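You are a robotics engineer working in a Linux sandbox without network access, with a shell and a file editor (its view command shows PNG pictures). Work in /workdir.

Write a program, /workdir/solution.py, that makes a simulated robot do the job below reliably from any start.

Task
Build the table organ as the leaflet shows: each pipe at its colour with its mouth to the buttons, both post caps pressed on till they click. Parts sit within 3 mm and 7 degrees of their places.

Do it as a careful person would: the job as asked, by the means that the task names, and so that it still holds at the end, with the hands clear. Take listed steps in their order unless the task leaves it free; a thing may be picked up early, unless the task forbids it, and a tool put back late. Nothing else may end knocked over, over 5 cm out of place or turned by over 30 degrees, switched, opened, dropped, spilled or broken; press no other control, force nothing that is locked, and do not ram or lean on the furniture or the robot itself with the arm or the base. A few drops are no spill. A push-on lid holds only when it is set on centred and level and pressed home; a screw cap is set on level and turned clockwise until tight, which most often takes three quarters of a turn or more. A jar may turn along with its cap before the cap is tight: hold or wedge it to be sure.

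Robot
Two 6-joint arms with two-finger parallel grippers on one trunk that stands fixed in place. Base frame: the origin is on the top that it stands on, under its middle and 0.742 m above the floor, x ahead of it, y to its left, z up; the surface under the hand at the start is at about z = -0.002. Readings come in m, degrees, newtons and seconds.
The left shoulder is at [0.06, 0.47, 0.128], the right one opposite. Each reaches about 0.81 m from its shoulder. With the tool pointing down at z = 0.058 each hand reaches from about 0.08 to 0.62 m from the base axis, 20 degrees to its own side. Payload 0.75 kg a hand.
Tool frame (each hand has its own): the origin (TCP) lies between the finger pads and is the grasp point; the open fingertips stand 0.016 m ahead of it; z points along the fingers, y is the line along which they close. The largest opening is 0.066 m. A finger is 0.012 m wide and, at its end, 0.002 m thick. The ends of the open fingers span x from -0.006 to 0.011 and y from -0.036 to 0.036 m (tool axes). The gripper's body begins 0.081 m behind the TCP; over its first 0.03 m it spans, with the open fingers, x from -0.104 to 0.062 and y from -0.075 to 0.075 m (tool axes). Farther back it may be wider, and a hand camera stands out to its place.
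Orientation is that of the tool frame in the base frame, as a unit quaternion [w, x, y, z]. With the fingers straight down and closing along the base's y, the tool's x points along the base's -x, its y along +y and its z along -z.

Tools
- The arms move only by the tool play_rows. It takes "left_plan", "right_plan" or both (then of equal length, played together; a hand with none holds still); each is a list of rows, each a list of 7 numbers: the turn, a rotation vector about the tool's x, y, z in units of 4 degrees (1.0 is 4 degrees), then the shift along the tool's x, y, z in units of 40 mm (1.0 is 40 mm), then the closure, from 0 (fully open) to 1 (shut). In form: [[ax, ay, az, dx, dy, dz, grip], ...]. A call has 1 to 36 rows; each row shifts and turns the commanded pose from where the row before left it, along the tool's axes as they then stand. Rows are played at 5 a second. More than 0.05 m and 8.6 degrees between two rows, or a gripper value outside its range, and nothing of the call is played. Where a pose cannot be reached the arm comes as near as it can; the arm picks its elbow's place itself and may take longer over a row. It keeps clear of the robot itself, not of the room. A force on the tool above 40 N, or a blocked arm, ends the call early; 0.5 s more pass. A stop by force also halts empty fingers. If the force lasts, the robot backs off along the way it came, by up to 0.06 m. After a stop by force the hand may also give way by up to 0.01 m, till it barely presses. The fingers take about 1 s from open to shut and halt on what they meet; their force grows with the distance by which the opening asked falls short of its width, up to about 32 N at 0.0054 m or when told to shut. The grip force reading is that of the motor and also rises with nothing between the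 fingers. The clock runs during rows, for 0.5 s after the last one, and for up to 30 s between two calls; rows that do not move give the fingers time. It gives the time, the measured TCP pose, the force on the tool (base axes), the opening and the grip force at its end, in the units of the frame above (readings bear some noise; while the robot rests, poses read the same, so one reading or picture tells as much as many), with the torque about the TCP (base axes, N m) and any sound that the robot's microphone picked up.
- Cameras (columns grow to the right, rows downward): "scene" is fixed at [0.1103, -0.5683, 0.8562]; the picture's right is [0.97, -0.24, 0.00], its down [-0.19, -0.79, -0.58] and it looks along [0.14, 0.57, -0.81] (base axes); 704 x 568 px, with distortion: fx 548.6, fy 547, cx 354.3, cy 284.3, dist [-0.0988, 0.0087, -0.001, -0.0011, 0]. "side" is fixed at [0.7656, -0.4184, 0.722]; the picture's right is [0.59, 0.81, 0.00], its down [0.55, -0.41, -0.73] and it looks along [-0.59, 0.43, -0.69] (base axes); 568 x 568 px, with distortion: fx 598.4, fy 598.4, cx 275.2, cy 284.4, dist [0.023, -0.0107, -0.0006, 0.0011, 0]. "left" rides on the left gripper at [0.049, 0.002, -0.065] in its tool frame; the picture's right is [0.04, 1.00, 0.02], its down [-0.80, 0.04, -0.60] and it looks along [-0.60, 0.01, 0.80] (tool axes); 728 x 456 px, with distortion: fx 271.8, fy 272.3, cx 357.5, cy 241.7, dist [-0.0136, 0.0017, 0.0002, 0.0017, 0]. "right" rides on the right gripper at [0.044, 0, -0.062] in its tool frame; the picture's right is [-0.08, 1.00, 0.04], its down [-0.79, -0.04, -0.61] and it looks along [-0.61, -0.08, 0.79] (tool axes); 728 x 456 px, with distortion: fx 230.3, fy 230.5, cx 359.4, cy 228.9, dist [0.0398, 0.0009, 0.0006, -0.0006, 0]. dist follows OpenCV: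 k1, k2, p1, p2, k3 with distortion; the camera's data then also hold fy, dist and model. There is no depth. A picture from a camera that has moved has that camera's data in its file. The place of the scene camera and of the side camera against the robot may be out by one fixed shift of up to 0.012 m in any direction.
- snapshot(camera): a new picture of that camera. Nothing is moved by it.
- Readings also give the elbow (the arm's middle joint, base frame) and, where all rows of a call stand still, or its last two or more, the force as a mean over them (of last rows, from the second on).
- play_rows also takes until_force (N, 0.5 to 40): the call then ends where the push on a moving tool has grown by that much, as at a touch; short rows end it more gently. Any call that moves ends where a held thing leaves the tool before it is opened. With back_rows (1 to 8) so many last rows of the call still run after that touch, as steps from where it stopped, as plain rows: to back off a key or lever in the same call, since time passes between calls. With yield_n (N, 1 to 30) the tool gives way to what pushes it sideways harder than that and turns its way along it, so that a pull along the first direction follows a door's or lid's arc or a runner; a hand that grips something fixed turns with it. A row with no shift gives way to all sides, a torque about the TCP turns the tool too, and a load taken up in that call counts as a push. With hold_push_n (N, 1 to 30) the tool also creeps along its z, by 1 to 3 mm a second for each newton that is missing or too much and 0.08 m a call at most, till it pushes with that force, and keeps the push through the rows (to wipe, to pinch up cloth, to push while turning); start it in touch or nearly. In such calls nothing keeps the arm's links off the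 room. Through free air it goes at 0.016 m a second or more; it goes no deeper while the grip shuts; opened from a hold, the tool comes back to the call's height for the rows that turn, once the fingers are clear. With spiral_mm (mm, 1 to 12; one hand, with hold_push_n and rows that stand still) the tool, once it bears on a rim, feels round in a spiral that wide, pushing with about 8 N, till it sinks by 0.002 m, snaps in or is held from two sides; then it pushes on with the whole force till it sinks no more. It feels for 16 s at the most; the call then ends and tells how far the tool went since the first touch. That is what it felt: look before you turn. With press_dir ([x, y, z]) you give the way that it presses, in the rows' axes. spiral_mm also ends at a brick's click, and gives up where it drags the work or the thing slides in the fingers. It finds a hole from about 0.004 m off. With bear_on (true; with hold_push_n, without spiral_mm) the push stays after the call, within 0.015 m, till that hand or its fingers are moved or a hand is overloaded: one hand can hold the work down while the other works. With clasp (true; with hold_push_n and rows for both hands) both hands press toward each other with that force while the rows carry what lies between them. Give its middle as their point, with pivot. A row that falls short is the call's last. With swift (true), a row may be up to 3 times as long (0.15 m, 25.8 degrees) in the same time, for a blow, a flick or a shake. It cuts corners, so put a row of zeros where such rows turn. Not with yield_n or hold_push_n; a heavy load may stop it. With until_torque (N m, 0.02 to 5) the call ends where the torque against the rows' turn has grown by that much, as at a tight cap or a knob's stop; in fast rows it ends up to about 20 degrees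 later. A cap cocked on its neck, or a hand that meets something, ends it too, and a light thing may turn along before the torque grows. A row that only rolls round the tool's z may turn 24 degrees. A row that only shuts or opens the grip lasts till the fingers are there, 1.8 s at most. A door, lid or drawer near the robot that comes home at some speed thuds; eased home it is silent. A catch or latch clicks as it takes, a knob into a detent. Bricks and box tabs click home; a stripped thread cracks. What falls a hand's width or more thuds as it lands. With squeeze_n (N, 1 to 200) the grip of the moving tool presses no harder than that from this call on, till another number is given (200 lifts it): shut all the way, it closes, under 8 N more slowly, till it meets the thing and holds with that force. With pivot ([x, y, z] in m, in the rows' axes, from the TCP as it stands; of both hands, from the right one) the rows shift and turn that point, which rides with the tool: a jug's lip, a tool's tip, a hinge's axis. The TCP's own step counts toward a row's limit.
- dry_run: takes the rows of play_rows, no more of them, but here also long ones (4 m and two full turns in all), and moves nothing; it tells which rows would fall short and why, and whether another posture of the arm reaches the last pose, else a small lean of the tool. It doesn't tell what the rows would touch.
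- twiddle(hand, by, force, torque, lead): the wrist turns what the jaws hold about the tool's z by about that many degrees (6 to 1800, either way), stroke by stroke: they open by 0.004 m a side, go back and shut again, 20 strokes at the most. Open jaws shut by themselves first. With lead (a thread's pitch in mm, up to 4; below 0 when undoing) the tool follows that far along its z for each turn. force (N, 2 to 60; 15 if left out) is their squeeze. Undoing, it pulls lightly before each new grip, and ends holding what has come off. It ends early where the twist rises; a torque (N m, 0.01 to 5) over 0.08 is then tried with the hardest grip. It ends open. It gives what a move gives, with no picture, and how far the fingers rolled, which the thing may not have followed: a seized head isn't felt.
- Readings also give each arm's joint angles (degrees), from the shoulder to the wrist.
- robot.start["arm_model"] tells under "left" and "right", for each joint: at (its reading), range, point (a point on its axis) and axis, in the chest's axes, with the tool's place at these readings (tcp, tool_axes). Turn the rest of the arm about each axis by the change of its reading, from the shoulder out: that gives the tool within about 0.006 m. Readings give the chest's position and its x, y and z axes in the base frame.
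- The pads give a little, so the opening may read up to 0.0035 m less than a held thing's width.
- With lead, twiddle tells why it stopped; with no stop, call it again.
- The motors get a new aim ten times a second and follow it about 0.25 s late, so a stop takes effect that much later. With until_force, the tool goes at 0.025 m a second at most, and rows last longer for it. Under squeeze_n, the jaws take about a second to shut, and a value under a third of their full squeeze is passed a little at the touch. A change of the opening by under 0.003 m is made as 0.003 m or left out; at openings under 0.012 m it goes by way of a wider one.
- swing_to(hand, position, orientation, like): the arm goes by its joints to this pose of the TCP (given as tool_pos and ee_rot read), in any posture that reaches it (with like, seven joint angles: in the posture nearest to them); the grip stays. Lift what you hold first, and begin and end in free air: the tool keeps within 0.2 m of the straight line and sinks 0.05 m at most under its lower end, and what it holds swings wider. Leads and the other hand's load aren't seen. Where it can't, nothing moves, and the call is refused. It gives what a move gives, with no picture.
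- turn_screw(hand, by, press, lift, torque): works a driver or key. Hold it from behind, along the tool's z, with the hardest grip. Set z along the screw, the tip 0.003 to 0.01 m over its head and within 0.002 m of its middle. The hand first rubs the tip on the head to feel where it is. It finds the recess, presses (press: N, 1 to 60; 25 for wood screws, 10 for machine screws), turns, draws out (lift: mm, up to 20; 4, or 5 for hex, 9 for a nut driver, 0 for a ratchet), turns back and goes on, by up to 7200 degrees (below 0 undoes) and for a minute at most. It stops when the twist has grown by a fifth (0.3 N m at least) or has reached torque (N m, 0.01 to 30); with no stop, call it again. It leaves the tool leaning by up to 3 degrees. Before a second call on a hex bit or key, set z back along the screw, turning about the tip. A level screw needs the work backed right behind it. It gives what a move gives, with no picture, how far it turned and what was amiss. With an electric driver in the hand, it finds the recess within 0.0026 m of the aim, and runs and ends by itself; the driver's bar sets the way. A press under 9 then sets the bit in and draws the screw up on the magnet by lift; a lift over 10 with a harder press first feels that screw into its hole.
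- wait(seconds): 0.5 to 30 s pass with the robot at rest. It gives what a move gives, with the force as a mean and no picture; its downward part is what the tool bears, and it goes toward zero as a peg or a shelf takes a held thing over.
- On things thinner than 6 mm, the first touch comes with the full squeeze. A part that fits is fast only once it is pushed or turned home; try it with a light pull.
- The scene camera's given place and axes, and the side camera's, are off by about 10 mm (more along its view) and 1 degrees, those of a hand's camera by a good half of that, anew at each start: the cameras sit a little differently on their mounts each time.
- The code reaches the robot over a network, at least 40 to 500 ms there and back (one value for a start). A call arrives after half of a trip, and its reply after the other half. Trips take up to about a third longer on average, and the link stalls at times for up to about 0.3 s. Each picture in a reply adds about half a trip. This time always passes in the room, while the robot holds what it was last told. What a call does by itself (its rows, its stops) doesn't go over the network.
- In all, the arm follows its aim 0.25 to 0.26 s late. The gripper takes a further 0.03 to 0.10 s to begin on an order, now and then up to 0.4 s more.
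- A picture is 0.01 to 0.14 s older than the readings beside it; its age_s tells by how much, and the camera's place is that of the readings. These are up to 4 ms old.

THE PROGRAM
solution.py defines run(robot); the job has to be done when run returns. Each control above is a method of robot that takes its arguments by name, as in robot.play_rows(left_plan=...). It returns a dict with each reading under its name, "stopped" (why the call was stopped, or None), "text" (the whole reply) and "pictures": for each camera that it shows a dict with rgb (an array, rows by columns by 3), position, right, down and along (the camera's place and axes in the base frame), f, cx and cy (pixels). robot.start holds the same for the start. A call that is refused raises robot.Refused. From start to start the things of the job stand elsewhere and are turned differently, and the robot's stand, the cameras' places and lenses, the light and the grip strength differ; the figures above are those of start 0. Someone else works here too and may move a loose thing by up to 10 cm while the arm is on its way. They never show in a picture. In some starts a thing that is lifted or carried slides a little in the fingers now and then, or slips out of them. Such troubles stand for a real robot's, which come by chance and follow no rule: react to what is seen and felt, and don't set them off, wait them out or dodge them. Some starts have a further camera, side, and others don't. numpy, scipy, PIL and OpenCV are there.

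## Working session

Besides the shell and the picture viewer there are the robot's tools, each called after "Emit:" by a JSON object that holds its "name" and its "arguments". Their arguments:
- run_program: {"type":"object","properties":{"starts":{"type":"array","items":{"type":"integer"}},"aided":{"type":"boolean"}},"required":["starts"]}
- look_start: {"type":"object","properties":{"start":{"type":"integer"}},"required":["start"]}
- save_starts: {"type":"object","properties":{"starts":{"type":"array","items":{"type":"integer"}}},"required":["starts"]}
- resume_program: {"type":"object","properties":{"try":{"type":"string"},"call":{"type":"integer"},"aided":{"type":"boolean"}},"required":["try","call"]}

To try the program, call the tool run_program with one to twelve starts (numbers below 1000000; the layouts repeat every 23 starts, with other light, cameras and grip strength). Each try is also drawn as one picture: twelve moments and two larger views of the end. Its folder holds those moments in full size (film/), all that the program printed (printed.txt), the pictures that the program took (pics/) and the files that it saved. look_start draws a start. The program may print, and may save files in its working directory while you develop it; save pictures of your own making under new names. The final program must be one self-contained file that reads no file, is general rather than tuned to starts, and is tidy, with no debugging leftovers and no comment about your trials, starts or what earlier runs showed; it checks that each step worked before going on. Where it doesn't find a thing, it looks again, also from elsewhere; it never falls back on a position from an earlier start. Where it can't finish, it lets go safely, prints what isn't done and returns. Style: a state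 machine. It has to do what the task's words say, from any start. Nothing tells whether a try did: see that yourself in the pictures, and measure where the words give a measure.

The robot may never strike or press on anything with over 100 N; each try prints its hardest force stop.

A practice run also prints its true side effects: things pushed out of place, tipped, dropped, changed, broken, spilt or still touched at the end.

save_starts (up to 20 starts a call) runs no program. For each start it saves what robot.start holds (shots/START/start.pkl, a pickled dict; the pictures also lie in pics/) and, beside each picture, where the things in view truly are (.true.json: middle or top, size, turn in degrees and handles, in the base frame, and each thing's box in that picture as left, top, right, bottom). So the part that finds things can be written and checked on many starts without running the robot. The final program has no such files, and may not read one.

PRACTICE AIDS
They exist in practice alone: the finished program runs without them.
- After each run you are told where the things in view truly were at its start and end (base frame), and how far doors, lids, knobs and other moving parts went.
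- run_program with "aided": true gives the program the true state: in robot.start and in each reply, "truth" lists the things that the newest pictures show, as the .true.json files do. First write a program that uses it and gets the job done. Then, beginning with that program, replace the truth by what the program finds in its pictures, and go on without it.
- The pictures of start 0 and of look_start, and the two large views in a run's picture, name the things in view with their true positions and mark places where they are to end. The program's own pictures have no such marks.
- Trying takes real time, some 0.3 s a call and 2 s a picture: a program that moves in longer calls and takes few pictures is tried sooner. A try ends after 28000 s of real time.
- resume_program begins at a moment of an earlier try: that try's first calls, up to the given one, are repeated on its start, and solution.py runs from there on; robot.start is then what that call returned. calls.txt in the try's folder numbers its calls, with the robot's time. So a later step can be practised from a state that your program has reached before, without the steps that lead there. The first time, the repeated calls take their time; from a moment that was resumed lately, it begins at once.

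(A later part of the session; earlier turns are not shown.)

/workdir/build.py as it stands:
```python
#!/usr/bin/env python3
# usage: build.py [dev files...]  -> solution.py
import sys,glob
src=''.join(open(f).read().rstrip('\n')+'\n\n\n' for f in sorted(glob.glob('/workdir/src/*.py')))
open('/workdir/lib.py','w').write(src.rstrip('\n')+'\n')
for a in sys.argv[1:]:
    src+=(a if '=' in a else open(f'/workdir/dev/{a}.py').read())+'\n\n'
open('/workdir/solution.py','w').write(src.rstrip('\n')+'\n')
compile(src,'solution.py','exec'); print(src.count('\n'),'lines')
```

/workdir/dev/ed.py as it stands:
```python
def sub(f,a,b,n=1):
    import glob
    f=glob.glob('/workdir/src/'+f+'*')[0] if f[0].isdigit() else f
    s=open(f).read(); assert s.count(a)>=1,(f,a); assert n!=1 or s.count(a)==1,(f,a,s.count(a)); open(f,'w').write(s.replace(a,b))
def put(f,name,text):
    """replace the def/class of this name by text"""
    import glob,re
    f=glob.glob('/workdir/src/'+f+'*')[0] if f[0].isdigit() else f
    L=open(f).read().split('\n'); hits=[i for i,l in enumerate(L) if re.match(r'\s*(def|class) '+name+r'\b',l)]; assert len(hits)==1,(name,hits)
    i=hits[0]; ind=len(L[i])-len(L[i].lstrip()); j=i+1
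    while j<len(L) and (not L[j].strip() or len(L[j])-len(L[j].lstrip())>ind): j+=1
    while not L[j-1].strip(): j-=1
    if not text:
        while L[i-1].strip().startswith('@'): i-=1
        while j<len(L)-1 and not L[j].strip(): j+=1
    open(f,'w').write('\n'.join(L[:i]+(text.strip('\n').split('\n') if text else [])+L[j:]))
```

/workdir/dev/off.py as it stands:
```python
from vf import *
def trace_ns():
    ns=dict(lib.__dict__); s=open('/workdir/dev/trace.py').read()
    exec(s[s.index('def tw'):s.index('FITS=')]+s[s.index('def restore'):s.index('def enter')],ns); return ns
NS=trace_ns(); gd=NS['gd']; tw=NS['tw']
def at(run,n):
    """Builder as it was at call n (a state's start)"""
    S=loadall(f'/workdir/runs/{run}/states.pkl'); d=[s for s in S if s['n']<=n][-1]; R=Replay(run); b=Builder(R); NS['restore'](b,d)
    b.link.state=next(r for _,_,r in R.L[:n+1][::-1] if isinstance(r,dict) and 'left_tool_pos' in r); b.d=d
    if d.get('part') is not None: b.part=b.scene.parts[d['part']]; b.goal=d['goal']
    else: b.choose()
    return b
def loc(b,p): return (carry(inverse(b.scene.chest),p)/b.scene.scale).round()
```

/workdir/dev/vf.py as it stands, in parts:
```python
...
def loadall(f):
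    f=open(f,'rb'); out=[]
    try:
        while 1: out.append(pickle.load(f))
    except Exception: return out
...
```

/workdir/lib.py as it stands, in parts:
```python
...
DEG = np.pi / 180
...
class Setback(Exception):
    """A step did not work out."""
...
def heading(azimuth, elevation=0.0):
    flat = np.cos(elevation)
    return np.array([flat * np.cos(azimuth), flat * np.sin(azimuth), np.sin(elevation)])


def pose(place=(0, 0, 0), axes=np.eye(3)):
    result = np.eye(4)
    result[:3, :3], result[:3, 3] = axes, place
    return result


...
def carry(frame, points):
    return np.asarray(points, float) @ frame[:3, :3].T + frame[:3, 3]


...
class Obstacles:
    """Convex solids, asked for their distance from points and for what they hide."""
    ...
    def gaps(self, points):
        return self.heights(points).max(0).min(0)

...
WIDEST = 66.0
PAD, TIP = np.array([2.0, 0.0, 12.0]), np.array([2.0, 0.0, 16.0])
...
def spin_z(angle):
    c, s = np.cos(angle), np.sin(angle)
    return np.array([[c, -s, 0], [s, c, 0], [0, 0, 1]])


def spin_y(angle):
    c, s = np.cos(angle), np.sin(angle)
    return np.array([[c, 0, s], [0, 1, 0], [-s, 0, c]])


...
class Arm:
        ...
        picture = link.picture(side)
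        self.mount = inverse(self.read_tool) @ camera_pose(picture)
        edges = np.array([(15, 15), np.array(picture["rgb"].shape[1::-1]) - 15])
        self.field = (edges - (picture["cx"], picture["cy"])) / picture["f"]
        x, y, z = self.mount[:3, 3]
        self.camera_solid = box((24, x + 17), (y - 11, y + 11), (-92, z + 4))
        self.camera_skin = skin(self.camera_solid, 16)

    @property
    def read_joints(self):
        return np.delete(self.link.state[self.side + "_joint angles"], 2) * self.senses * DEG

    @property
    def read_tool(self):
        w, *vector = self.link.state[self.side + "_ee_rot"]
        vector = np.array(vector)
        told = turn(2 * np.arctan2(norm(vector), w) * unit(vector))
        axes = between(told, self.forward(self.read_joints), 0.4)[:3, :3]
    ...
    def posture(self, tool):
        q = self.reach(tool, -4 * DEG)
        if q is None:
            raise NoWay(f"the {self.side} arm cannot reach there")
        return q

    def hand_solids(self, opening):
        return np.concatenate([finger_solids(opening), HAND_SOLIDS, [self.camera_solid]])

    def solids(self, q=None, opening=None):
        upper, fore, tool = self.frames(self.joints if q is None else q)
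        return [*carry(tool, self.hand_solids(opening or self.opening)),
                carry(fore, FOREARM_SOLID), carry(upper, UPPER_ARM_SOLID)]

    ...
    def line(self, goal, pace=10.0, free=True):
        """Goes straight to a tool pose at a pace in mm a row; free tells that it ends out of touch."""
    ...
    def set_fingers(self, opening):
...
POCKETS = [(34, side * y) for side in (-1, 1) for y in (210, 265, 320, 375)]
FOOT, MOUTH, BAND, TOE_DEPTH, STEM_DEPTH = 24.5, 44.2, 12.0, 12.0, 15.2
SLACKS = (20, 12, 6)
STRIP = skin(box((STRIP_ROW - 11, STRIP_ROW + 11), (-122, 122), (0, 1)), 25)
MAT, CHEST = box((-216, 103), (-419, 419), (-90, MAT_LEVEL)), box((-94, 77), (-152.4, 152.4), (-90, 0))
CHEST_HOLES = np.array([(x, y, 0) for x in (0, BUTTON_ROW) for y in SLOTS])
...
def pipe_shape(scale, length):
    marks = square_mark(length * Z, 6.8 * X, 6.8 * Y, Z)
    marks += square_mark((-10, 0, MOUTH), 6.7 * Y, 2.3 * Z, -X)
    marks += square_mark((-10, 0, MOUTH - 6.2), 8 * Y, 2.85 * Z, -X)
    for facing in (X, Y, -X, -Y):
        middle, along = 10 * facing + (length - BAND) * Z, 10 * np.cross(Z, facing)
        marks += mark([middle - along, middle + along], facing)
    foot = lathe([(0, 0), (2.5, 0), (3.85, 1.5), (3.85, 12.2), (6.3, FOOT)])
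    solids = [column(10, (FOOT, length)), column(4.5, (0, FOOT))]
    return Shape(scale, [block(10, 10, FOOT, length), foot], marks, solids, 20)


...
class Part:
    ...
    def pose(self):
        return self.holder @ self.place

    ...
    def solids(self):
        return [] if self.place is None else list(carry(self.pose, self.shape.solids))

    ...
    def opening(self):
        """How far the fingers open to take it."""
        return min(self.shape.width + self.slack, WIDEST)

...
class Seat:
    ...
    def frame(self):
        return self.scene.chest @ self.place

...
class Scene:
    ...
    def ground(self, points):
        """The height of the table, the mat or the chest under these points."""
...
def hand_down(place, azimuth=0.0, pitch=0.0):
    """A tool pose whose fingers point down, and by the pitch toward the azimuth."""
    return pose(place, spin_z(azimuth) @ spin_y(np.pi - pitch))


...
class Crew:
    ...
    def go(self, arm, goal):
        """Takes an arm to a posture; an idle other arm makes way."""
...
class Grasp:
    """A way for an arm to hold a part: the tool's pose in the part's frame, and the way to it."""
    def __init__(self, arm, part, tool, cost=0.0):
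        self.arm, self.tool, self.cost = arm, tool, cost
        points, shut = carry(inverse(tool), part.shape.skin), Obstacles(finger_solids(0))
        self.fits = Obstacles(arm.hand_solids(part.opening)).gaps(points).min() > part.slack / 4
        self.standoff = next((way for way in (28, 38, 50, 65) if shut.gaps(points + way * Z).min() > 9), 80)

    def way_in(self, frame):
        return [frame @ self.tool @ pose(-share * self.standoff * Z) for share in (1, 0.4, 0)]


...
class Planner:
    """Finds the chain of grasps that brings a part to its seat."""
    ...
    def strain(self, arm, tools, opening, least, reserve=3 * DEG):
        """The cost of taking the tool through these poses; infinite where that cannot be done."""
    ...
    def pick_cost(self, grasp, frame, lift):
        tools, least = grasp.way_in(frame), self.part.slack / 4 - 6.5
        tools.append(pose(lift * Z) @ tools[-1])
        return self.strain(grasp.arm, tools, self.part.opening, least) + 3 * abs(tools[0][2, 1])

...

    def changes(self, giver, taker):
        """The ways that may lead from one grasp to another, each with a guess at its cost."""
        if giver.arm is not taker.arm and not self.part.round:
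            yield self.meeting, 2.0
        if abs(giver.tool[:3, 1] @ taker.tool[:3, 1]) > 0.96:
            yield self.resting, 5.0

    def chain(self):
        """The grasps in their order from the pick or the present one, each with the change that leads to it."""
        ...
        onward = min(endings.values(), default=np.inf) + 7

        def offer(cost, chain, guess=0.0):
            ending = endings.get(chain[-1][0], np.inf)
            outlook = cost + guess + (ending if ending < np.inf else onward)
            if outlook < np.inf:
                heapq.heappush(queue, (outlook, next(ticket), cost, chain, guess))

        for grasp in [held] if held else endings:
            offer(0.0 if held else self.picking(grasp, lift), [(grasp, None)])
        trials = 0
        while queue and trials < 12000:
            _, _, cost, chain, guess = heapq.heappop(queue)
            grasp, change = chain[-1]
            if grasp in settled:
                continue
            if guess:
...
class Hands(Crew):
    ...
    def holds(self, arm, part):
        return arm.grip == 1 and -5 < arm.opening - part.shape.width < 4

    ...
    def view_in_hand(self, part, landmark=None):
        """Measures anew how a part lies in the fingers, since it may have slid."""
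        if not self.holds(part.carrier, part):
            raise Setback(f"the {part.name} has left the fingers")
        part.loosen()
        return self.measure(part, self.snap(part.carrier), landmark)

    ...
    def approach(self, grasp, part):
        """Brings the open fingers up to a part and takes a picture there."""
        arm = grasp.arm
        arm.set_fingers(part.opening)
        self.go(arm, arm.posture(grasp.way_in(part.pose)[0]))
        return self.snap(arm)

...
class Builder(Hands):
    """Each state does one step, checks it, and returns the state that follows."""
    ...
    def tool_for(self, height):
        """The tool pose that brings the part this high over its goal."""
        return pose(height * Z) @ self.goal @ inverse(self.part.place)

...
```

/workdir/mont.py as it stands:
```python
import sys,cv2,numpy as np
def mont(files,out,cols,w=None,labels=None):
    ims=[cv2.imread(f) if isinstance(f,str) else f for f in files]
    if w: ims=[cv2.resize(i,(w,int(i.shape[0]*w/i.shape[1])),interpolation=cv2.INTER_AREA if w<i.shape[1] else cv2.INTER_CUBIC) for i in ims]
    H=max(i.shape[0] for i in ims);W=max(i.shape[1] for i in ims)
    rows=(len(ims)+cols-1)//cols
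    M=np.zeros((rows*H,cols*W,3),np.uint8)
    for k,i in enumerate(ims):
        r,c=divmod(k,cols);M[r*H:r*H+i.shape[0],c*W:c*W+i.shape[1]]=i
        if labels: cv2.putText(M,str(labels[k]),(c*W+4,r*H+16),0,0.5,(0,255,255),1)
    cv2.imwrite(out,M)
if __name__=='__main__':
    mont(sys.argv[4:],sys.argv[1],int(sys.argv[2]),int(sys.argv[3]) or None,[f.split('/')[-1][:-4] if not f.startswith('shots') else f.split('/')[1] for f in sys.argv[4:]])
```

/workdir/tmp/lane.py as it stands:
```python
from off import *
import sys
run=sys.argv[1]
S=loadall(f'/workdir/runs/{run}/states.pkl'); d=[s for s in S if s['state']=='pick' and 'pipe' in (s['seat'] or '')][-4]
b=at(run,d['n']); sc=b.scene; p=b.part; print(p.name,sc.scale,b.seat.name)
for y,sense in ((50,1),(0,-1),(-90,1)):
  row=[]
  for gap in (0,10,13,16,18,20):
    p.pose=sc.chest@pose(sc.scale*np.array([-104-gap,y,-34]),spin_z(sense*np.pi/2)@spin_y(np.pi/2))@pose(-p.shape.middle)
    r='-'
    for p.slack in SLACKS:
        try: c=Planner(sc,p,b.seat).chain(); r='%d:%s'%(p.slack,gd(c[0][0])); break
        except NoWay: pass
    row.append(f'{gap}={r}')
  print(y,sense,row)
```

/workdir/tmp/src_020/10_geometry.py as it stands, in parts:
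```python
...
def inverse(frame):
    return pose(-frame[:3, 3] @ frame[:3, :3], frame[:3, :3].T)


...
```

```bash
cd /workdir && cp -r src tmp/src_b && cat > tmp/e1.py <<'E'
from ed import *
sub('30','FOOT, MOUTH, BAND, TOE_DEPTH, STEM_DEPTH = 24.5, 44.2, 12.0, 12.0, 15.2','FOOT, MOUTH, BAND, TOE_DEPTH, TOE_WIDTH, STEM_DEPTH = 24.5, 44.2, 12.0, 12.0, 7.7, 15.2')
sub('30','(3.85, 1.5), (3.85, 12.2)','(TOE_WIDTH / 2, 1.5), (TOE_WIDTH / 2, 12.2)')
sub('30','''    @property
    def play(self):''','''    def width_in(self, tool):
        """How wide it is between the pads of a tool that has this pose in its frame."""
        return TOE_WIDTH if self.kind == "pipe" and carry(tool, PAD)[2] < FOOT else self.shape.width

    @property
    def play(self):''')
sub('30','"""How far the fingers open to take it."""','"""How far the fingers open to pass round it."""')
sub('75','''        self.arm, self.tool, self.cost = arm, tool, cost
''','''        self.arm, self.tool, self.cost = arm, tool, cost
        self.opening = min(part.width_in(tool) + part.slack, WIDEST)
''')
sub('75','Obstacles(arm.hand_solids(part.opening)).gaps(points)','Obstacles(arm.hand_solids(self.opening)).gaps(points)')
sub('75','return self.strain(grasp.arm, tools, self.part.opening, least) + 3','return self.strain(grasp.arm, tools, grasp.opening, least) + 3')
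sub('75','''    def changes(self, giver, taker):''','''    def toe_grasps(self):
        """The last resort for a pipe that lies against something: its round toe stands free of that."""
        if self.part.kind != "pipe" or self.part.slack > SLACKS[-1]:
            return []
        return [Grasp(arm, self.part, hand_down(6 * Z, azimuth * DEG, pitch * DEG) @ pose(-PAD), 2)
                for arm in self.scene.arms for azimuth in range(0, 360, 30) for pitch in (-115, -90, 90, 115)]

    def changes(self, giver, taker):''')
sub('75','for grasp in [held] if held else endings:','for grasp in [held] if held else [*endings, *self.toe_grasps()]:')
sub('80','return arm.grip == 1 and -5 < arm.opening - part.shape.width < 4','return arm.grip == 1 and part.width_in(inverse(part.pose) @ arm.tool) - 5 < arm.opening < part.shape.width + 4')
sub('80','''        arm = grasp.arm
        arm.set_fingers(part.opening)''','''        arm = grasp.arm
        arm.set_fingers(grasp.opening)''')
E
./py tmp/e1.py && python3 build.py && sed -i 's/(0,10,13,16,18,20)/(0,5,10,15,20,25,30)/' tmp/lane.py && time ./py tmp/lane.py 029_start74; ./py tmp/lane.py 029_start77; grep -h " grip " runs/029*/log.txt | awk '{print int($NF)}' | sort -n | uniq -c | tr '\n' ';'; nproc
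```

```text
2466 lines
teal pipe 0.9807666063747681 teal pipe
50 1 ['0=6:l(h6 p-90 a150)', '5=6:l(h6 p-90 a150)', '10=6:l(h6 p-90 a180)', '15=6:l(h6 p-90 a180)', '20=6:l(h6 p-90 a180)', '25=6:l(h6 p-90 a180)', '30=12:l(h56 p-65 a180)']
0 -1 ['0=6:l(h6 p90 a30)', '5=6:l(h6 p90 a30)', '10=6:l(h6 p90 a-0)', '15=6:l(h6 p90 a-0)', '20=6:l(h6 p90 a-0)', '25=6:l(h6 p90 a-0)', '30=12:l(h76 p115 a-0)']
-90 1 ['0=6:r(h6 p90 a-30)', '5=6:r(h6 p115 a-0)', '10=6:r(h6 p90 a-0)', '15=6:r(h6 p90 a-0)', '20=6:r(h6 p90 a-0)', '25=12:r(h36 p140 a-0)', '30=12:l(h56 p-65 a180)']
blue pipe 0.9528934011033278 blue pipe
50 1 ['0=6:l(h6 p-90 a150)', '5=6:l(h6 p-90 a150)', '10=6:l(h6 p-90 a180)', '15=6:l(h6 p-90 a180)', '20=6:l(h6 p-90 a180)', '25=6:l(h6 p-90 a180)', '30=6:l(h58 p-115 a180)']
0 -1 ['0=6:l(h6 p90 a30)', '5=6:l(h6 p90 a30)', '10=6:l(h6 p90 a-0)', '15=6:l(h6 p90 a-0)', '20=6:l(h6 p90 a-0)', '25=6:l(h6 p90 a-0)', '30=6:l(h58 p115 a-0)']
-90 1 ['0=6:l(h6 p-90 a150)', '5=6:l(h6 p-90 a150)', '10=6:l(h6 p-90 a150)', '15=6:l(h6 p-90 a180)', '20=6:l(h6 p-90 a180)', '25=6:l(h6 p-90 a180)', '30=12:r(h36 p-115 a180)']
     20 0;      1 14;     67 15;     35 16;     35 17;     79 18;      1 19;      2 40;      7 41;      2 42;      1 43;2
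real	0m38.997s
user	0m37.923s
sys	0m0.136s
```

```bash
cd /workdir && cat > dev/mc.py <<'E'
# mc.py run kind n : which lying poses can be taken
from off import *
import sys
run,kind,N=sys.argv[1],sys.argv[2],int(sys.argv[3])
S=loadall(f'/workdir/runs/{run}/states.pkl'); D=[s for s in S if s['state']=='pick' and kind in (s['seat'] or '')]
b=at(run,D[len(D)//2]['n']); sc=b.scene; p=b.part; rng=np.random.default_rng(1); obs=Obstacles(sc.solids([p]))
I=np.full((900,400,3),255,np.uint8); px=lambda w:(int(loc(b,w)[0]+260),int(450-loc(b,w)[1]))
for s in sc.solids([p])[1:]:
    cv2.polylines(I,[cv2.convexHull(np.array([px(c) for c in s]))],True,(150,150,150))
n=0; tally={}
while n<N:
    x,y=rng.uniform(-130,103),rng.uniform(-400,400); w=sc.at(x,y,0); w[2]=sc.ground(w)+p.shape.width/2+0.3
    f=pose(w,spin_z(rng.uniform(0,6.28))@spin_y((80 if kind=='button' else 90)*DEG))@pose(-(p.shape.middle if kind=='pipe' else p.badge))
    g=lambda f:obs.gaps(carry(f,p.shape.skin)+2*Z).min()
    if g(f)<0:
        if g(f)<-12: continue
        o=[pose(d*heading(a))@f for d in range(2,21,2) for a in np.arange(8)*np.pi/4]; f=next((h for h in o if g(h)>=0),None)
        if f is None: continue
    p.pose=f; p.tried=[]
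    if sc.ground(p.middle)<w[2]-p.shape.width/2-2: continue
    n+=1; r='-'
    for p.slack in SLACKS:
        try: c=Planner(sc,p,b.seat).chain(); r='toe' if kind=='pipe' and c[0][0].opening<20 else str(p.slack); break
        except NoWay: pass
    tally[r]=tally.get(r,0)+1; col={'-':(0,0,255),'toe':(255,0,0),'6':(0,160,255)}.get(r,(0,180,0))
    cv2.line(I,px(f[:3,3]),px(carry(f,p.shape.length*Z)),col,2); cv2.circle(I,px(f[:3,3]),4,col,-1)
print(kind,p.name,tally); cv2.imwrite(f'tmp/mc_{kind}.png',I)
E
(timeout 550 ./py dev/mc.py 029_start74 pipe 120 &  (timeout 270 ./py dev/mc.py 029_start74 button 100; timeout 270 ./py dev/mc.py 029_start74 cap 100); wait); python3 mont.py tmp/m.png 3 400 tmp/mc_*.png
```

```text
pipe teal pipe {'20': 77, 'toe': 16, '12': 11, '-': 15, '6': 1}
button white button {'20': 29, '-': 33, '6': 18, '12': 20}
cap brass cap {'12': 14, '-': 39, '20': 33, '6': 14}
```

View /workdir/tmp/m.png

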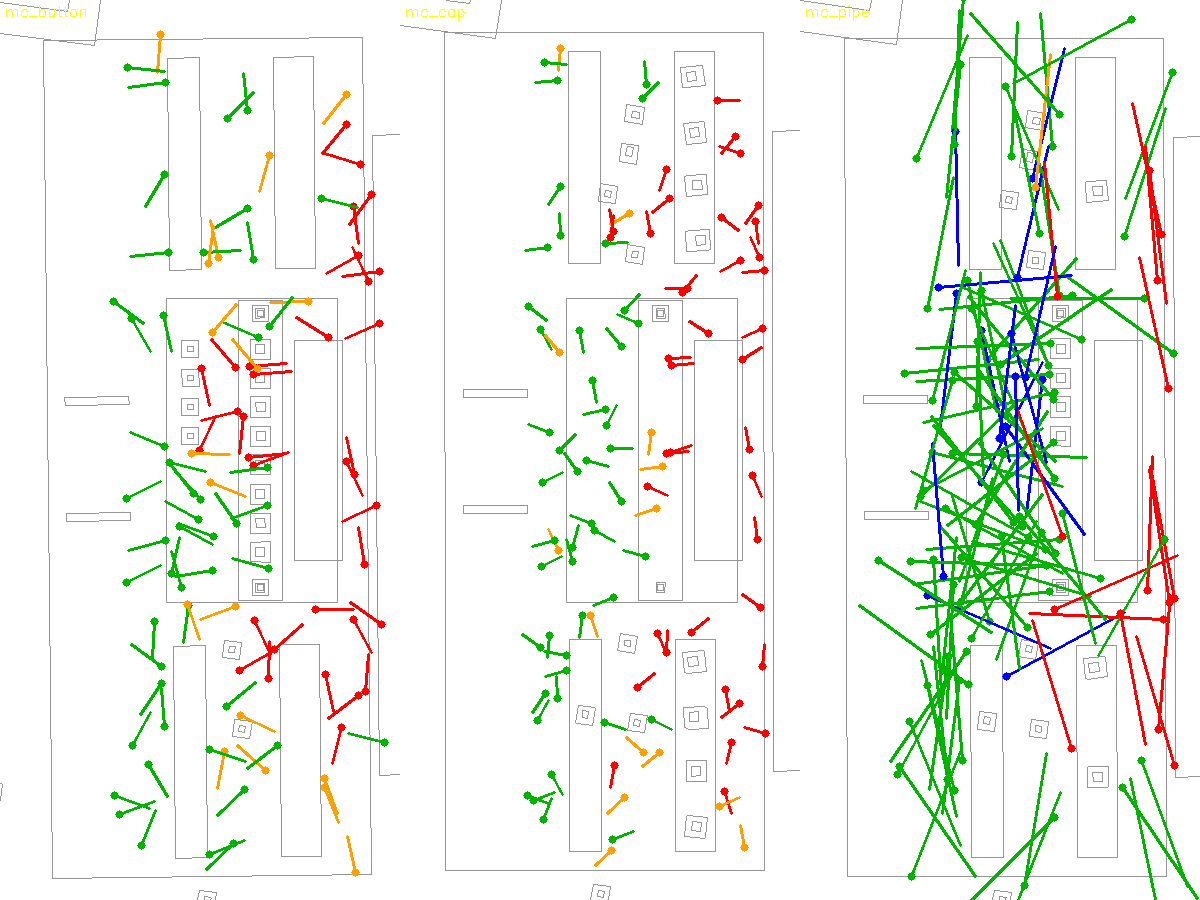

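```bash
cd /workdir && cat > tmp/e2.py <<'E'
from ed import *
sub('30','''        return TOE_WIDTH if self.kind == "pipe" and carry(tool, PAD)[2] < FOOT else self.shape.width''',
'''        return TOE_WIDTH if self.kind in TOE_HOLDS and carry(tool, PAD)[2] < 18 else self.shape.width''')
sub('30','''SLACKS = (20, 12, 6)
''','''SLACKS = (20, 12, 6)
TOE_HOLDS = {"pipe": 5.5, "button": 12.0}
''')
put('75','toe_grasps','''    def toe_grasps(self):
        """The last resort for a pipe or button that lies against something: its thin end stands free of that."""
        part = self.part
        if part.kind not in TOE_HOLDS or part.slack > SLACKS[-1]:
            return []
        return [Grasp(arm, part, hand_down(TOE_HOLDS[part.kind] * Z, azimuth * DEG, pitch * DEG) @ pose(-PAD), 6)
                for arm in self.scene.arms for azimuth in range(0, 360, 30) for pitch in (-140, -115, -90, 90, 115, 140)]
''')
E
./py tmp/e2.py && python3 build.py && sed -i "s/if kind=='pipe' and c\[0\]\[0\].opening<20/if c[0][0].opening<20/" dev/mc.py && (timeout 550 ./py dev/mc.py 029_start74 pipe 120 &  timeout 550 ./py dev/mc.py 029_start74 button 100; wait); python3 mont.py tmp/m.png 2 400 tmp/mc_button.png tmp/mc_pipe.png
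```

```text
2468 lines
pipe teal pipe {'20': 77, 'toe': 15, '12': 11, '-': 14, '6': 3}
button white button {'20': 29, '-': 31, '6': 18, '12': 20, 'toe': 2}
```

View /workdir/tmp/m.png

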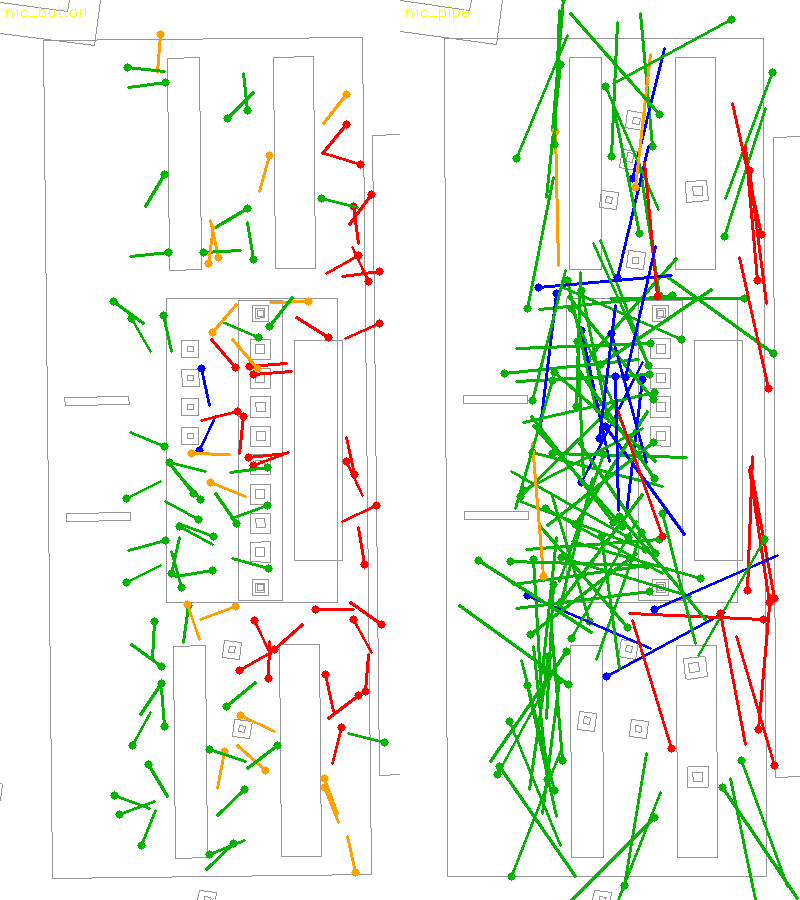

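```bash
cd /workdir && cat > tmp/e3.py <<'E'
from ed import *
sub('30','''        return TOE_WIDTH if self.kind in TOE_HOLDS and carry(tool, PAD)[2] < 18 else self.shape.width''',
'''        return TOE_WIDTH if self.kind == "pipe" and carry(tool, PAD)[2] < 18 else self.shape.width''')
sub('30','''TOE_HOLDS = {"pipe": 5.5, "button": 12.0}
''','')
put('75','toe_grasps','''    def toe_grasps(self):
        """The last resort for a pipe that lies against something: its round toe stands free of that."""
        if self.part.kind != "pipe" or self.part.slack > SLACKS[-1]:
            return []
        return [Grasp(arm, self.part, hand_down(5.5 * Z, azimuth * DEG, pitch * DEG) @ pose(-PAD), abs(pitch) / 25)
                for arm in self.scene.arms for azimuth in range(0, 360, 10) for pitch in (-115, -90, 90, 115)]
''')
E
./py tmp/e3.py && python3 build.py && (timeout 570 ./py dev/mc.py 029_start74 pipe 120 & ./py tmp/lane.py 029_start74; wait); python3 mont.py tmp/m.png 1 400 tmp/mc_pipe.png
```

```text
2466 lines
teal pipe 0.9807666063747681 teal pipe
50 1 ['0=6:l(h6 p-90 a160)', '5=6:l(h6 p-90 a160)', '10=6:l(h6 p-90 a170)', '15=6:l(h6 p-90 a180)', '20=6:l(h6 p-90 a180)', '25=6:l(h6 p-90 a180)', '30=12:l(h56 p-65 a180)']
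0 -1 ['0=6:l(h6 p90 a20)', '5=6:l(h6 p90 a20)', '10=6:l(h6 p90 a10)', '15=6:l(h6 p90 a-0)', '20=6:l(h6 p90 a-0)', '25=6:l(h6 p90 a-0)', '30=12:l(h76 p115 a-0)']
-90 1 ['0=6:r(h6 p90 a-20)', '5=6:r(h6 p90 a-20)', '10=6:r(h6 p90 a-10)', '15=6:r(h6 p90 a-0)', '20=6:r(h6 p90 a-0)', '25=12:r(h36 p140 a-0)', '30=12:l(h56 p-65 a180)']
pipe teal pipe {'20': 77, 'toe': 14, '12': 11, '-': 15, '6': 3}
```

```bash
cd /workdir && cat > tmp/e4.py <<'E'
from ed import *
sub('75','''        return self.strain(grasp.arm, tools, grasp.opening, least) + 3 * abs(tools[0][2, 1])''',
'''        slant = abs(tools[0][2, 1]) * (0.2 if grasp.width == TOE_WIDTH else 3)
        return self.strain(grasp.arm, tools, grasp.opening, least) + slant''')
sub('75','''        self.arm, self.tool, self.cost = arm, tool, cost
        self.opening = min(part.width_in(tool) + part.slack, WIDEST)
''','''        self.arm, self.tool, self.cost, self.width = arm, tool, cost, part.width_in(tool)
        self.opening = min(self.width + part.slack, WIDEST)
''')
sub('75','for azimuth in range(0, 360, 10) for pitch in (-115','for azimuth in range(0, 360, 15) for pitch in (-115')
E
./py tmp/e4.py && python3 build.py && (./py tmp/lane.py 029_start77 & ./py tmp/lane.py 029_start74; wait)
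cat > dev/wall.py <<'E'
# practice only: leaves each pipe once lying against the chest's front, or on the chest against the pipe row
_plan=Builder.plan; LEFT=[]
def plan(s):
    p,sc=s.part,s.scene
    if p.kind!='pipe' or p in LEFT: return _plan(s)
    s.view_in_hand(p); pl=Planner(sc,p,s.seat); arm=p.carrier; O=[]
    x,z0=[(-105,-24),(-108,-24),(-115,-24),(-105,-24),(-105,-24),(-36,14),(-105,-24),(-120,-24)][len(LEFT)]
    for z in range(z0,z0+60,6):
        for y,sense,roll in itertools.product((-70,0,70),(-1,1),range(4)):
            f=sc.chest@pose(sc.scale*np.array([x,y,z]),spin_z(sense*np.pi/2)@spin_y(np.pi/2)@spin_z(roll*np.pi/2))@pose(-p.shape.middle)
            O.append((pl.strain(arm,pl.held.way_in(f)+[pose(70*Z)@f@pl.held.tool],26,-1)+s.rng.uniform(0,1),f))
        c,f=min(O,key=lambda o:o[0])
        if c<np.inf: break
    else: return _plan(s)
    LEFT.append(p); s.goal=f
    s.go(arm,arm.posture(s.tool_for(70))); arm.line(s.tool_for(10),8); arm.line(s.tool_for(0),4)
    log('DROP',p.name,loc(s,p.pose),p.pose[:3,2]); arm.set_fingers(25); arm.set_fingers(0)
    raise Setback('left by the wall')
Builder.plan=plan
E
python3 build.py rec trace wall "TMAX=4500" "ORDER='rp'"
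```

```text
2467 lines
blue pipe 0.9528934011033278 blue pipe
50 1 ['0=6:l(h6 p-90 a135)', '5=6:l(h6 p-90 a150)', '10=6:l(h6 p-90 a165)', '15=6:l(h6 p-90 a165)', '20=6:l(h6 p-90 a165)', '25=6:l(h6 p-90 a180)', '30=6:l(h58 p-115 a180)']
0 -1 ['0=6:l(h6 p90 a30)', '5=6:l(h6 p90 a30)', '10=6:l(h6 p90 a15)', '15=6:l(h6 p90 a15)', '20=6:l(h6 p90 a-0)', '25=6:l(h6 p90 a-0)', '30=6:l(h58 p115 a-0)']
-90 1 ['0=6:l(h6 p-90 a150)', '5=6:l(h6 p-90 a150)', '10=6:l(h6 p-90 a150)', '15=6:l(h6 p-90 a150)', '20=6:l(h6 p-90 a150)', '25=6:l(h6 p-90 a150)', '30=12:r(h36 p-115 a180)']
teal pipe 0.9807666063747681 teal pipe
50 1 ['0=6:l(h6 p-90 a150)', '5=6:l(h6 p-90 a150)', '10=6:l(h6 p-90 a165)', '15=6:l(h6 p-90 a165)', '20=6:l(h6 p-90 a165)', '25=6:l(h6 p-90 a180)', '30=12:l(h56 p-65 a180)']
0 -1 ['0=6:l(h6 p90 a30)', '5=6:l(h6 p90 a30)', '10=6:l(h6 p90 a15)', '15=6:l(h6 p90 a15)', '20=6:l(h6 p90 a-0)', '25=6:l(h6 p90 a-0)', '30=12:l(h76 p115 a-0)']
-90 1 ['0=6:r(h6 p90 a-45)', '5=6:r(h6 p90 a-15)', '10=6:r(h6 p90 a-15)', '15=6:r(h6 p90 a-15)', '20=6:r(h6 p90 a-0)', '25=12:r(h36 p140 a-0)', '30=12:l(h56 p-65 a180)']
2606 lines
```

Emit:
{"name": "run_program", "arguments": {"starts": [129,20,133], "aided": true}}

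```text
start 129: the program ran to its end; ended at 1962 s after 821 calls; force stops 0; side effects: none; picture: runs/036_start129/film.png
truly, at the start (base frame, m): pipe rack middle [0.246, 0.002, 0.019], turned 88.0 degrees; red tipped pipe middle [0.409, -0.263, 0.097], turned 85.0 degrees; organ button middle [0.376, 0.196, 0.025], turned -47.0 degrees; orange tipped pipe middle [0.4, -0.368, 0.088], turned 85.0 degrees; organ button middle [0.414, 0.221, 0.025], turned 159.0 degrees; yellow tipped pipe middle [0.464, 0.348, 0.081], turned -1.0 degrees; organ button middle [0.403, 0.274, 0.025], turned -167.0 degrees; green tipped pipe middle [0.405, -0.315, 0.077], turned 85.0 degrees; organ button middle [0.406, 0.369, 0.025], turned -46.0 degrees; teal tipped pipe middle [0.459, 0.295, 0.071], turned 85.0 degrees; organ button middle [0.382, -0.223, 0.025], turned 163.0 degrees; blue tipped pipe middle [0.45, 0.19, 0.065], turned 88.0 degrees; organ button middle [0.325, -0.27, 0.025], turned -174.0 degrees; purple tipped pipe middle [0.414, -0.21, 0.06], turned 178.0 degrees; organ button middle [0.38, -0.279, 0.025], turned 65.0 degrees; white tipped pipe middle [0.455, 0.243, 0.058], turned -89.0 degrees
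truly, at the end (base frame, m): pipe rack middle [0.401, -0.009, 0.107], turned 85.0 degrees; red tipped pipe middle [0.409, 0.087, 0.129], turned -95.0 degrees; organ button middle [0.376, 0.196, 0.025], turned -47.0 degrees; orange tipped pipe middle [0.407, 0.06, 0.12], turned -95.0 degrees; organ button middle [0.415, 0.221, 0.025], turned 159.0 degrees; yellow tipped pipe middle [0.404, 0.032, 0.113], turned -95.0 degrees; organ button middle [0.403, 0.275, 0.025], turned -167.0 degrees; green tipped pipe middle [0.402, 0.004, 0.109], turned -95.0 degrees; organ button middle [0.406, 0.369, 0.025], turned -46.0 degrees; teal tipped pipe middle [0.399, -0.023, 0.102], turned -95.0 degrees; organ button middle [0.382, -0.223, 0.025], turned 163.0 degrees; blue tipped pipe middle [0.397, -0.051, 0.097], turned -95.0 degrees; organ button middle [0.325, -0.27, 0.025], turned -174.0 degrees; purple tipped pipe middle [0.394, -0.078, 0.092], turned -95.0 degrees; organ button middle [0.38, -0.279, 0.025], turned 65.0 degrees; white tipped pipe middle [0.392, -0.106, 0.089], turned -95.0 degrees
Setback: left by the wall
Setback: left by the wall
Setback: left by the wall
Setback: left by the wall
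Setback: left by the wall
Setback: left by the wall
Not done: left cap, right cap, button 4, button 3, button 2, button 1, button 5, button 6, button 7, button 8

start 20: the simulator could not run this start; take another

start 133: the program ran to its end; ended at 1730 s after 904 calls; force stops 0; side effects: none; picture: runs/036_start133/film.png
truly, at the start (base frame, m): pipe rack middle [0.237, -0.028, 0.013], turned 92.0 degrees; red tipped pipe middle [0.43, -0.217, 0.09], turned -82.0 degrees; organ button middle [0.356, 0.173, 0.019], turned -8.0 degrees; orange tipped pipe middle [0.416, 0.174, 0.081], turned -90.0 degrees; organ button middle [0.289, 0.224, 0.019], turned -66.0 degrees; yellow tipped pipe middle [0.432, -0.269, 0.074], turned 92.0 degrees; organ button middle [0.357, 0.246, 0.019], turned 112.0 degrees; green tipped pipe middle [0.436, -0.371, 0.07], turned 92.0 degrees; organ button middle [0.336, 0.341, 0.019], turned -87.0 degrees; teal tipped pipe middle [0.412, 0.277, 0.064], turned 94.0 degrees; organ button middle [0.328, -0.221, 0.019], turned 152.0 degrees; blue tipped pipe middle [0.41, 0.328, 0.059], turned 93.0 degrees; organ button middle [0.392, -0.246, 0.019], turned 178.0 degrees; purple tipped pipe middle [0.414, 0.225, 0.054], turned 92.0 degrees; organ button middle [0.314, -0.316, 0.019], turned 32.0 degrees; white tipped pipe middle [0.434, -0.32, 0.051], turned 92.0 degrees
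truly, at the end (base frame, m): pipe rack middle [0.393, -0.021, 0.099], turned 93.0 degrees; red tipped pipe middle [0.389, 0.073, 0.12], turned -87.0 degrees; organ button middle [0.356, 0.173, 0.019], turned -8.0 degrees; orange tipped pipe middle [0.39, 0.046, 0.112], turned -87.0 degrees; organ button middle [0.29, 0.224, 0.019], turned -66.0 degrees; yellow tipped pipe middle [0.391, 0.019, 0.105], turned -87.0 degrees; organ button middle [0.357, 0.246, 0.019], turned 112.0 degrees; green tipped pipe middle [0.393, -0.008, 0.101], turned -87.0 degrees; organ button middle [0.336, 0.341, 0.019], turned -87.0 degrees; teal tipped pipe middle [0.394, -0.035, 0.095], turned -87.0 degrees; organ button middle [0.328, -0.221, 0.019], turned 152.0 degrees; blue tipped pipe middle [0.396, -0.062, 0.09], turned -87.0 degrees; organ button middle [0.393, -0.246, 0.019], turned 178.0 degrees; purple tipped pipe middle [0.398, -0.089, 0.085], turned -88.0 degrees; organ button middle [0.314, -0.316, 0.019], turned 32.0 degrees; white tipped pipe middle [0.399, -0.116, 0.082], turned -86.0 degrees
Setback: left by the wall
Setback: left by the wall
Setback: left by the wall
Setback: left by the wall
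Setback: the fingers missed the red pipe
Setback: left by the wall
Setback: left by the wall
Setback: left by the wall
Not done: left cap, right cap, button 4, button 3, button 2, button 1, button 5, button 6, button 7, button 8
```

```bash
cd /workdir; df -h /workdir | tail -1; du -sh runs; for r in 036_start129 036_start133; do echo == $r; grep -E "DROP|chain.*h[4-8] |SETBACK|grip . [0-9]\.|board" runs/$r/log.txt | awk '!/board/ || /[1-9]\.[0-9]* .*\]/' | sed -E 's/^ *([0-9]+) +[0-9.]+ /\1 /; s/  +/ /g' | grep -Ev "board \[ ?-?0\.[0-9]* +-?0\." | cut -c1-120; done; ls runs/036_start20; tail -5 runs/036_start20/log.txt
```

```text
/dev/vda        252G   34G   48G  41% /
32G	runs
== 036_start129
116 p36 chain r(h4 p20 a90)
125 p38 chain r(h4 p20 a90)
145 p46 board [-1.48 -0.81 0. 0. 0. 0.25]
164 p49 DROP green pipe [-104.19 3.38 11.62] [-0.09 -1. -0. ]
166 p49 grip r 0.00
190 p55 SETBACK chain no way was found to bring the green pipe to its seat
190 p55 SETBACK chain no way was found to bring the green pipe to its seat
190 p55 chain r(h6 p-90 a30) meeting l(h103 p-45 a180)
197 p56 grip r 6.80
199 p57 chain r(h6 p-90 a30) meeting l(h103 p-45 a180)
309 p90 DROP orange pipe [-108.77 15.72 12.33] [-0.08 -1. -0. ]
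311 p90 grip r 0.00
333 p96 SETBACK chain no way was found to bring the orange pipe to its seat
333 p96 SETBACK chain no way was found to bring the orange pipe to its seat
333 p96 chain r(h6 p-90 a30) meeting l(h102 p45 a-90)
340 p97 grip r 6.80
342 p98 chain r(h6 p-90 a30) meeting l(h102 p45 a-90)
429 p121 DROP red pipe [-115.76 24.38 -11.75] [-0.08 -1. 0. ]
431 p121 grip r 0.00
456 p127 SETBACK chain no way was found to bring the red pipe to its seat
456 p127 SETBACK chain no way was found to bring the red pipe to its seat
456 p127 chain r(h6 p-90 a15) meeting l(h100 p45 a-90)
465 p128 grip r 6.50
467 p129 chain r(h5 p-89 a15) meeting l(h100 p45 a-90)
531 p146 DROP teal pipe [-105.36 3. 12.28] [ 0.09 1. -0. ]
533 p146 grip l 0.00
554 p151 SETBACK chain no way was found to bring the teal pipe to its seat
554 p151 SETBACK chain no way was found to bring the teal pipe to its seat
554 p151 chain l(h6 p-90 a-105) meeting r(h93 p30 a90)
561 p152 grip l 6.80
563 p153 chain l(h6 p-91 a-105) meeting r(h93 p30 a90)
613 p167 DROP blue pipe [-105.6 9.22 11.11] [0.08 1. 0. ]
615 p167 grip l 0.00
622 p168 board [ 1.34 0.03 0. 0. 0. -0.49]
637 p172 SETBACK chain no way was found to bring the blue pipe to its seat
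637 p172 SETBACK chain no way was found to bring the blue pipe to its seat
637 p172 chain l(h6 p-90 a-120) meeting r(h102 p30 a90)
644 p173 grip l 6.80
646 p174 chain l(h6 p-90 a-121) meeting r(h102 p30 a90)
754 p206 DROP white pipe [-35.93 52.62 55.91] [-0.1 -1. 0. ]
== 036_start133
117 p36 chain r(h4 p20 a90)
184 p54 DROP green pipe [-104.07 -144.28 10.72] [-0.04 1. 0. ]
244 p70 DROP yellow pipe [-109.81 8.1 13.71] [ 0.05 -1. -0. ]
246 p70 grip r 0.00
270 p76 SETBACK chain no way was found to bring the yellow pipe to its seat
270 p76 SETBACK chain no way was found to bring the yellow pipe to its seat
270 p76 chain r(h6 p-90 a30) meeting l(h83 p30 a-90)
277 p77 grip r 6.20
365 p100 DROP orange pipe [-117.64 -85.49 4.97] [-0.04 1. -0. ]
367 p100 grip l 0.00
390 p106 SETBACK chain no way was found to bring the orange pipe to its seat
390 p106 SETBACK chain no way was found to bring the orange pipe to its seat
390 p106 chain r(h6 p90 a-105) meeting l(h100 p30 a-90)
397 p107 grip r 6.20
399 p108 chain r(h7 p90 a-105) meeting l(h121 p30 a-90)
449 p122 DROP red pipe [-103.84 24.62 13.19] [ 0.05 -1. 0. ]
451 p122 grip r 0.00
476 p129 SETBACK chain no way was found to bring the red pipe to its seat
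483 p130 grip r 0.00
483 p130 SETBACK pick the fingers missed the red pipe
511 p138 SETBACK chain no way was found to bring the red pipe to its seat
511 p138 SETBACK chain no way was found to bring the red pipe to its seat
511 p138 chain r(h6 p-90 a15) meeting l(h111 p30 a-90)
518 p139 grip r 7.00
520 p140 chain r(h7 p-92 a16) meeting l(h111 p30 a-90)
611 p163 DROP teal pipe [-104.94 4.06 10.62] [-0.05 1. 0. ]
613 p163 grip l 0.00
634 p168 SETBACK chain no way was found to bring the teal pipe to its seat
634 p168 SETBACK chain no way was found to bring the teal pipe to its seat
634 p168 chain l(h6 p-90 a-120) meeting r(h91 p-30 a-90)
641 p169 grip l 6.20
643 p170 chain l(h4 p-89 a-120) meeting r(h91 p-30 a-90)
706 p187 DROP blue pipe [-35.92 7.24 61.94] [-0.06 1. -0. ]
753 p199 board [0.31 1.09 0. 0. 0. 0.29]
770 p202 DROP purple pipe [-105.33 15.13 11.8 ] [-0.06 1. -0. ]
772 p202 grip l 0.00
796 p208 SETBACK chain no way was found to bring the purple pipe to its seat
796 p208 SETBACK chain no way was found to bring the purple pipe to its seat
796 p208 chain l(h6 p-90 a-120) meeting r(h89 p30 a90)
802 p209 SETBACK chain no way was found to bring the purple pipe to its seat
802 p209 SETBACK chain no way was found to bring the purple pipe to its seat
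802 p209 chain l(h6 p-90 a-105) meeting r(h89 p30 a90)
808 p210 grip l 6.50
810 p211 chain l(h5 p-92 a-106) meeting r(h89 p30 a90)
calls.pkl
fits.pkl
log.txt
pics
printed.txt
solution.py
states.pkl
1038 2087.2 p267 TEXT play_rows the right tool went since the first touch: [-0.0004, 0.0004, -0.0003]
1039 2088.1 p267 feel moved [ -0.94  -0.46 -49.2 ] False
1040 2088.1 p268   sight dark rack r 268 0.81 69 [-0.01 -0.37  0.29  0.09  0.03  0.04]
1040 2088.1 p268   sight purple pipe r 268 0.64 69 [-0.86 -0.01  0.43 -0.41  0.64  0.2 ]
1040 2088.1 p268 measure own [ -0.18   0.29 -49.73   0.08  -0.25  -2.05] d [-0.03  0.07 -0.02] doubt 1.46
```

```bash
cd /workdir && ./lg 036_start133 451 512 "TEXT|travel|  sight" | cut -c1-140; grep board runs/036_start133/log.txt | awk '{$2="";$3="";print}' | tr '\n' ';' | sed 's/ 0\. 0\. 0\./ /g; s/  */ /g'; echo; r=036_start20; grep -E "DROP|chain.*h[4-8] |SETBACK [^c]|grip . [0-9]\." runs/$r/log.txt | sed -E 's/^ *([0-9]+) +[0-9.]+ /\1 /; s/  +/ /g' | cut -c1-120
```

```text
451 p122 grip r 0.00
451 p122 STATE recover red pipe cpu 74
454 p122 line r 25 err(tool) [1.1 -0.4 1.8 -0. -0.1 0.3]
458 p123 board [0.0 -0.0 0. 0. 0. 0.0]
458 p123 STATE find red pipe cpu 75
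464 p125 spot red pipe True NO
464 p125 spot red pipe False [-118. 26. -41.] [0.0 -0.9 0.2] [0. 0. 0. -1.1]
467 p126 confirm True [1.7 0.2 -1.7] [-2.3 1.7 1.4] [-119.6 25.3 -46.4]
467 p126 STATE pick red pipe cpu 78
476 p129 mouth False [0. 0. 0. -1.1] [0. 0. 0. -2.1]
476 p129 SETBACK chain no way was found to bring the red pipe to its seat
476 p129 chain r(h160 p-65 a90) meeting l(h86 p-65 a-0) meeting r(h160 p-65 a-90)
480 p130 confirm True [-0.7 -0.8 -1.5] [2.1 4.1 -1.7] [-119.4 25.7 -43.9]
481 p130 line r 28 err(tool) [0.6 0.4 0.1 0.1 0.0 0.1]
482 p130 line r 15 err(tool) [-1.8 -2.6 -8.5 0.6 -0.4 0.1]
483 p130 grip r 0.00
483 p130 SETBACK pick the fingers missed the red pipe
483 p130 STATE recover red pipe cpu 81
486 p130 line r 25 err(tool) [0.4 1.4 8.4 -0.8 0.6 -0.2]
490 p131 board [0.4 0.2 0. 0. 0. 0.0]
493 p132 confirm False [0. 0. 0.] [0. 0. 0.] [-119.9 25.5 -43.9]
496 p133 confirm False [0. 0. 0.] [0. 0. 0.] [-119.9 25.5 -43.9]
496 p133 STATE find red pipe cpu 82
502 p135 spot red pipe True NO
502 p135 spot red pipe False [-128. 25. 4.] [0.1 -0.9 -0.1] [0. 0. 0. -1.4]
505 p136 confirm True [5.4 -0.5 -22.5] [-11.7 -0.4 -2.8] [-117.3 25.8 -39.2]
505 p136 STATE pick red pipe cpu 84
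511 p138 mouth True [0. 0. 0. -1.4] [0. 0. -2.9 -1.2]
511 p138 SETBACK chain no way was found to bring the red pipe to its seat
511 p138 SETBACK chain no way was found to bring the red pipe to its seat
511 p138 chain r(h6 p-90 a15) meeting l(h111 p30 a-90)
146 board [-0.62 -0.68 0.55];253 board [ 0.38 -0.08 0.18];350 board [ 0.03 0.22 -0.02];373 board [ 0.55 -0.66 0.08];435 board [-0.1 0.32 0.07];458 board [ 0.04 -0.07 0.07];490 board [0.48 0.28 0.08];591 board [-0.51 0.81 0.05];619 board [ 0.31 -0.16 0.07];689 board [0.12 0.25 0.24];714 board [ 0.21 -0.14 -0.16];753 board [0.31 1.09 0.29];779 board [ 0.44 -0.23 -0.23];847 board [0.1 0.24 0.08];885 board [0.03 0.15 0.03];
118 p36 chain r(h4 p30 a90)
127 p38 chain r(h4 p30 a90)
164 p49 DROP green pipe [-103.24 4.27 6.71] [ 0.13 -0.99 -0. ]
166 p49 grip r 0.00
190 p55 SETBACK pick the green pipe cannot be taken where it is
207 p59 chain r(h6 p-90 a30) meeting l(h104 p30 a-90)
214 p60 grip r 6.80
216 p61 chain r(h6 p-90 a30) meeting l(h104 p30 a-90)
306 p84 DROP yellow pipe [-108.64 -8.02 12.87] [-0.16 0.99 0. ]
308 p84 grip l 0.00
330 p90 chain r(h6 p90 a-120) meeting l(h95 p30 a-90)
339 p91 grip r 6.50
341 p92 chain r(h6 p90 a-121) meeting l(h95 p30 a-90)
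397 p107 DROP orange pipe [-116.97 16.22 -4.75] [ 0.17 -0.99 -0.01]
399 p107 grip r 0.00
437 p116 chain r(h6 p-90 a-105) meeting l(h103 p30 a-90)
443 p117 SETBACK pick the orange pipe was not seen in its place
516 p138 chain l(h6 p90 a-120) meeting r(h126 p65 a90)
520 p139 SETBACK pick the orange pipe was not seen in its place
556 p149 chain r(h6 p-90 a105) meeting l(h103 p30 a-90)
563 p150 grip r 6.50
565 p151 chain r(h5 p-89 a105) meeting l(h103 p30 a-90)
628 p168 DROP red pipe [-105.33 24.76 7.63] [ 0.17 -0.99 -0. ]
630 p168 grip r 0.00
655 p173 SETBACK pick the red pipe cannot be taken where it is
663 p175 SETBACK pick the red pipe cannot be taken where it is
670 p177 chain r(h6 p-90 a120) meeting l(h101 p30 a-90)
679 p178 grip r 7.10
681 p179 chain r(h8 p-94 a121) meeting l(h101 p30 a-90)
776 p203 DROP teal pipe [-104.06 -68.12 9.46] [-0.17 0.99 -0. ]
778 p203 grip l 0.00
802 p209 chain l(h6 p-90 a60) meeting r(h94 p45 a90)
811 p210 grip l 6.50
813 p211 chain l(h4 p-90 a60) meeting r(h94 p45 a90)
857 p224 SETBACK pick the fingers missed the blue pipe
896 p232 DROP blue pipe [ -36.22 -131.63 54.81] [-0.17 0.99 -0. ]
979 p253 DROP purple pipe [-106.26 14.16 4.37] [-0.18 0.98 -0.01]
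981 p253 grip r 0.00
1002 p258 chain l(h6 p-90 a-105) meeting r(h92 p45 a90)
1009 p259 grip l 7.10
1011 p260 chain l(h8 p-91 a-104) meeting r(h92 p45 a90)
```

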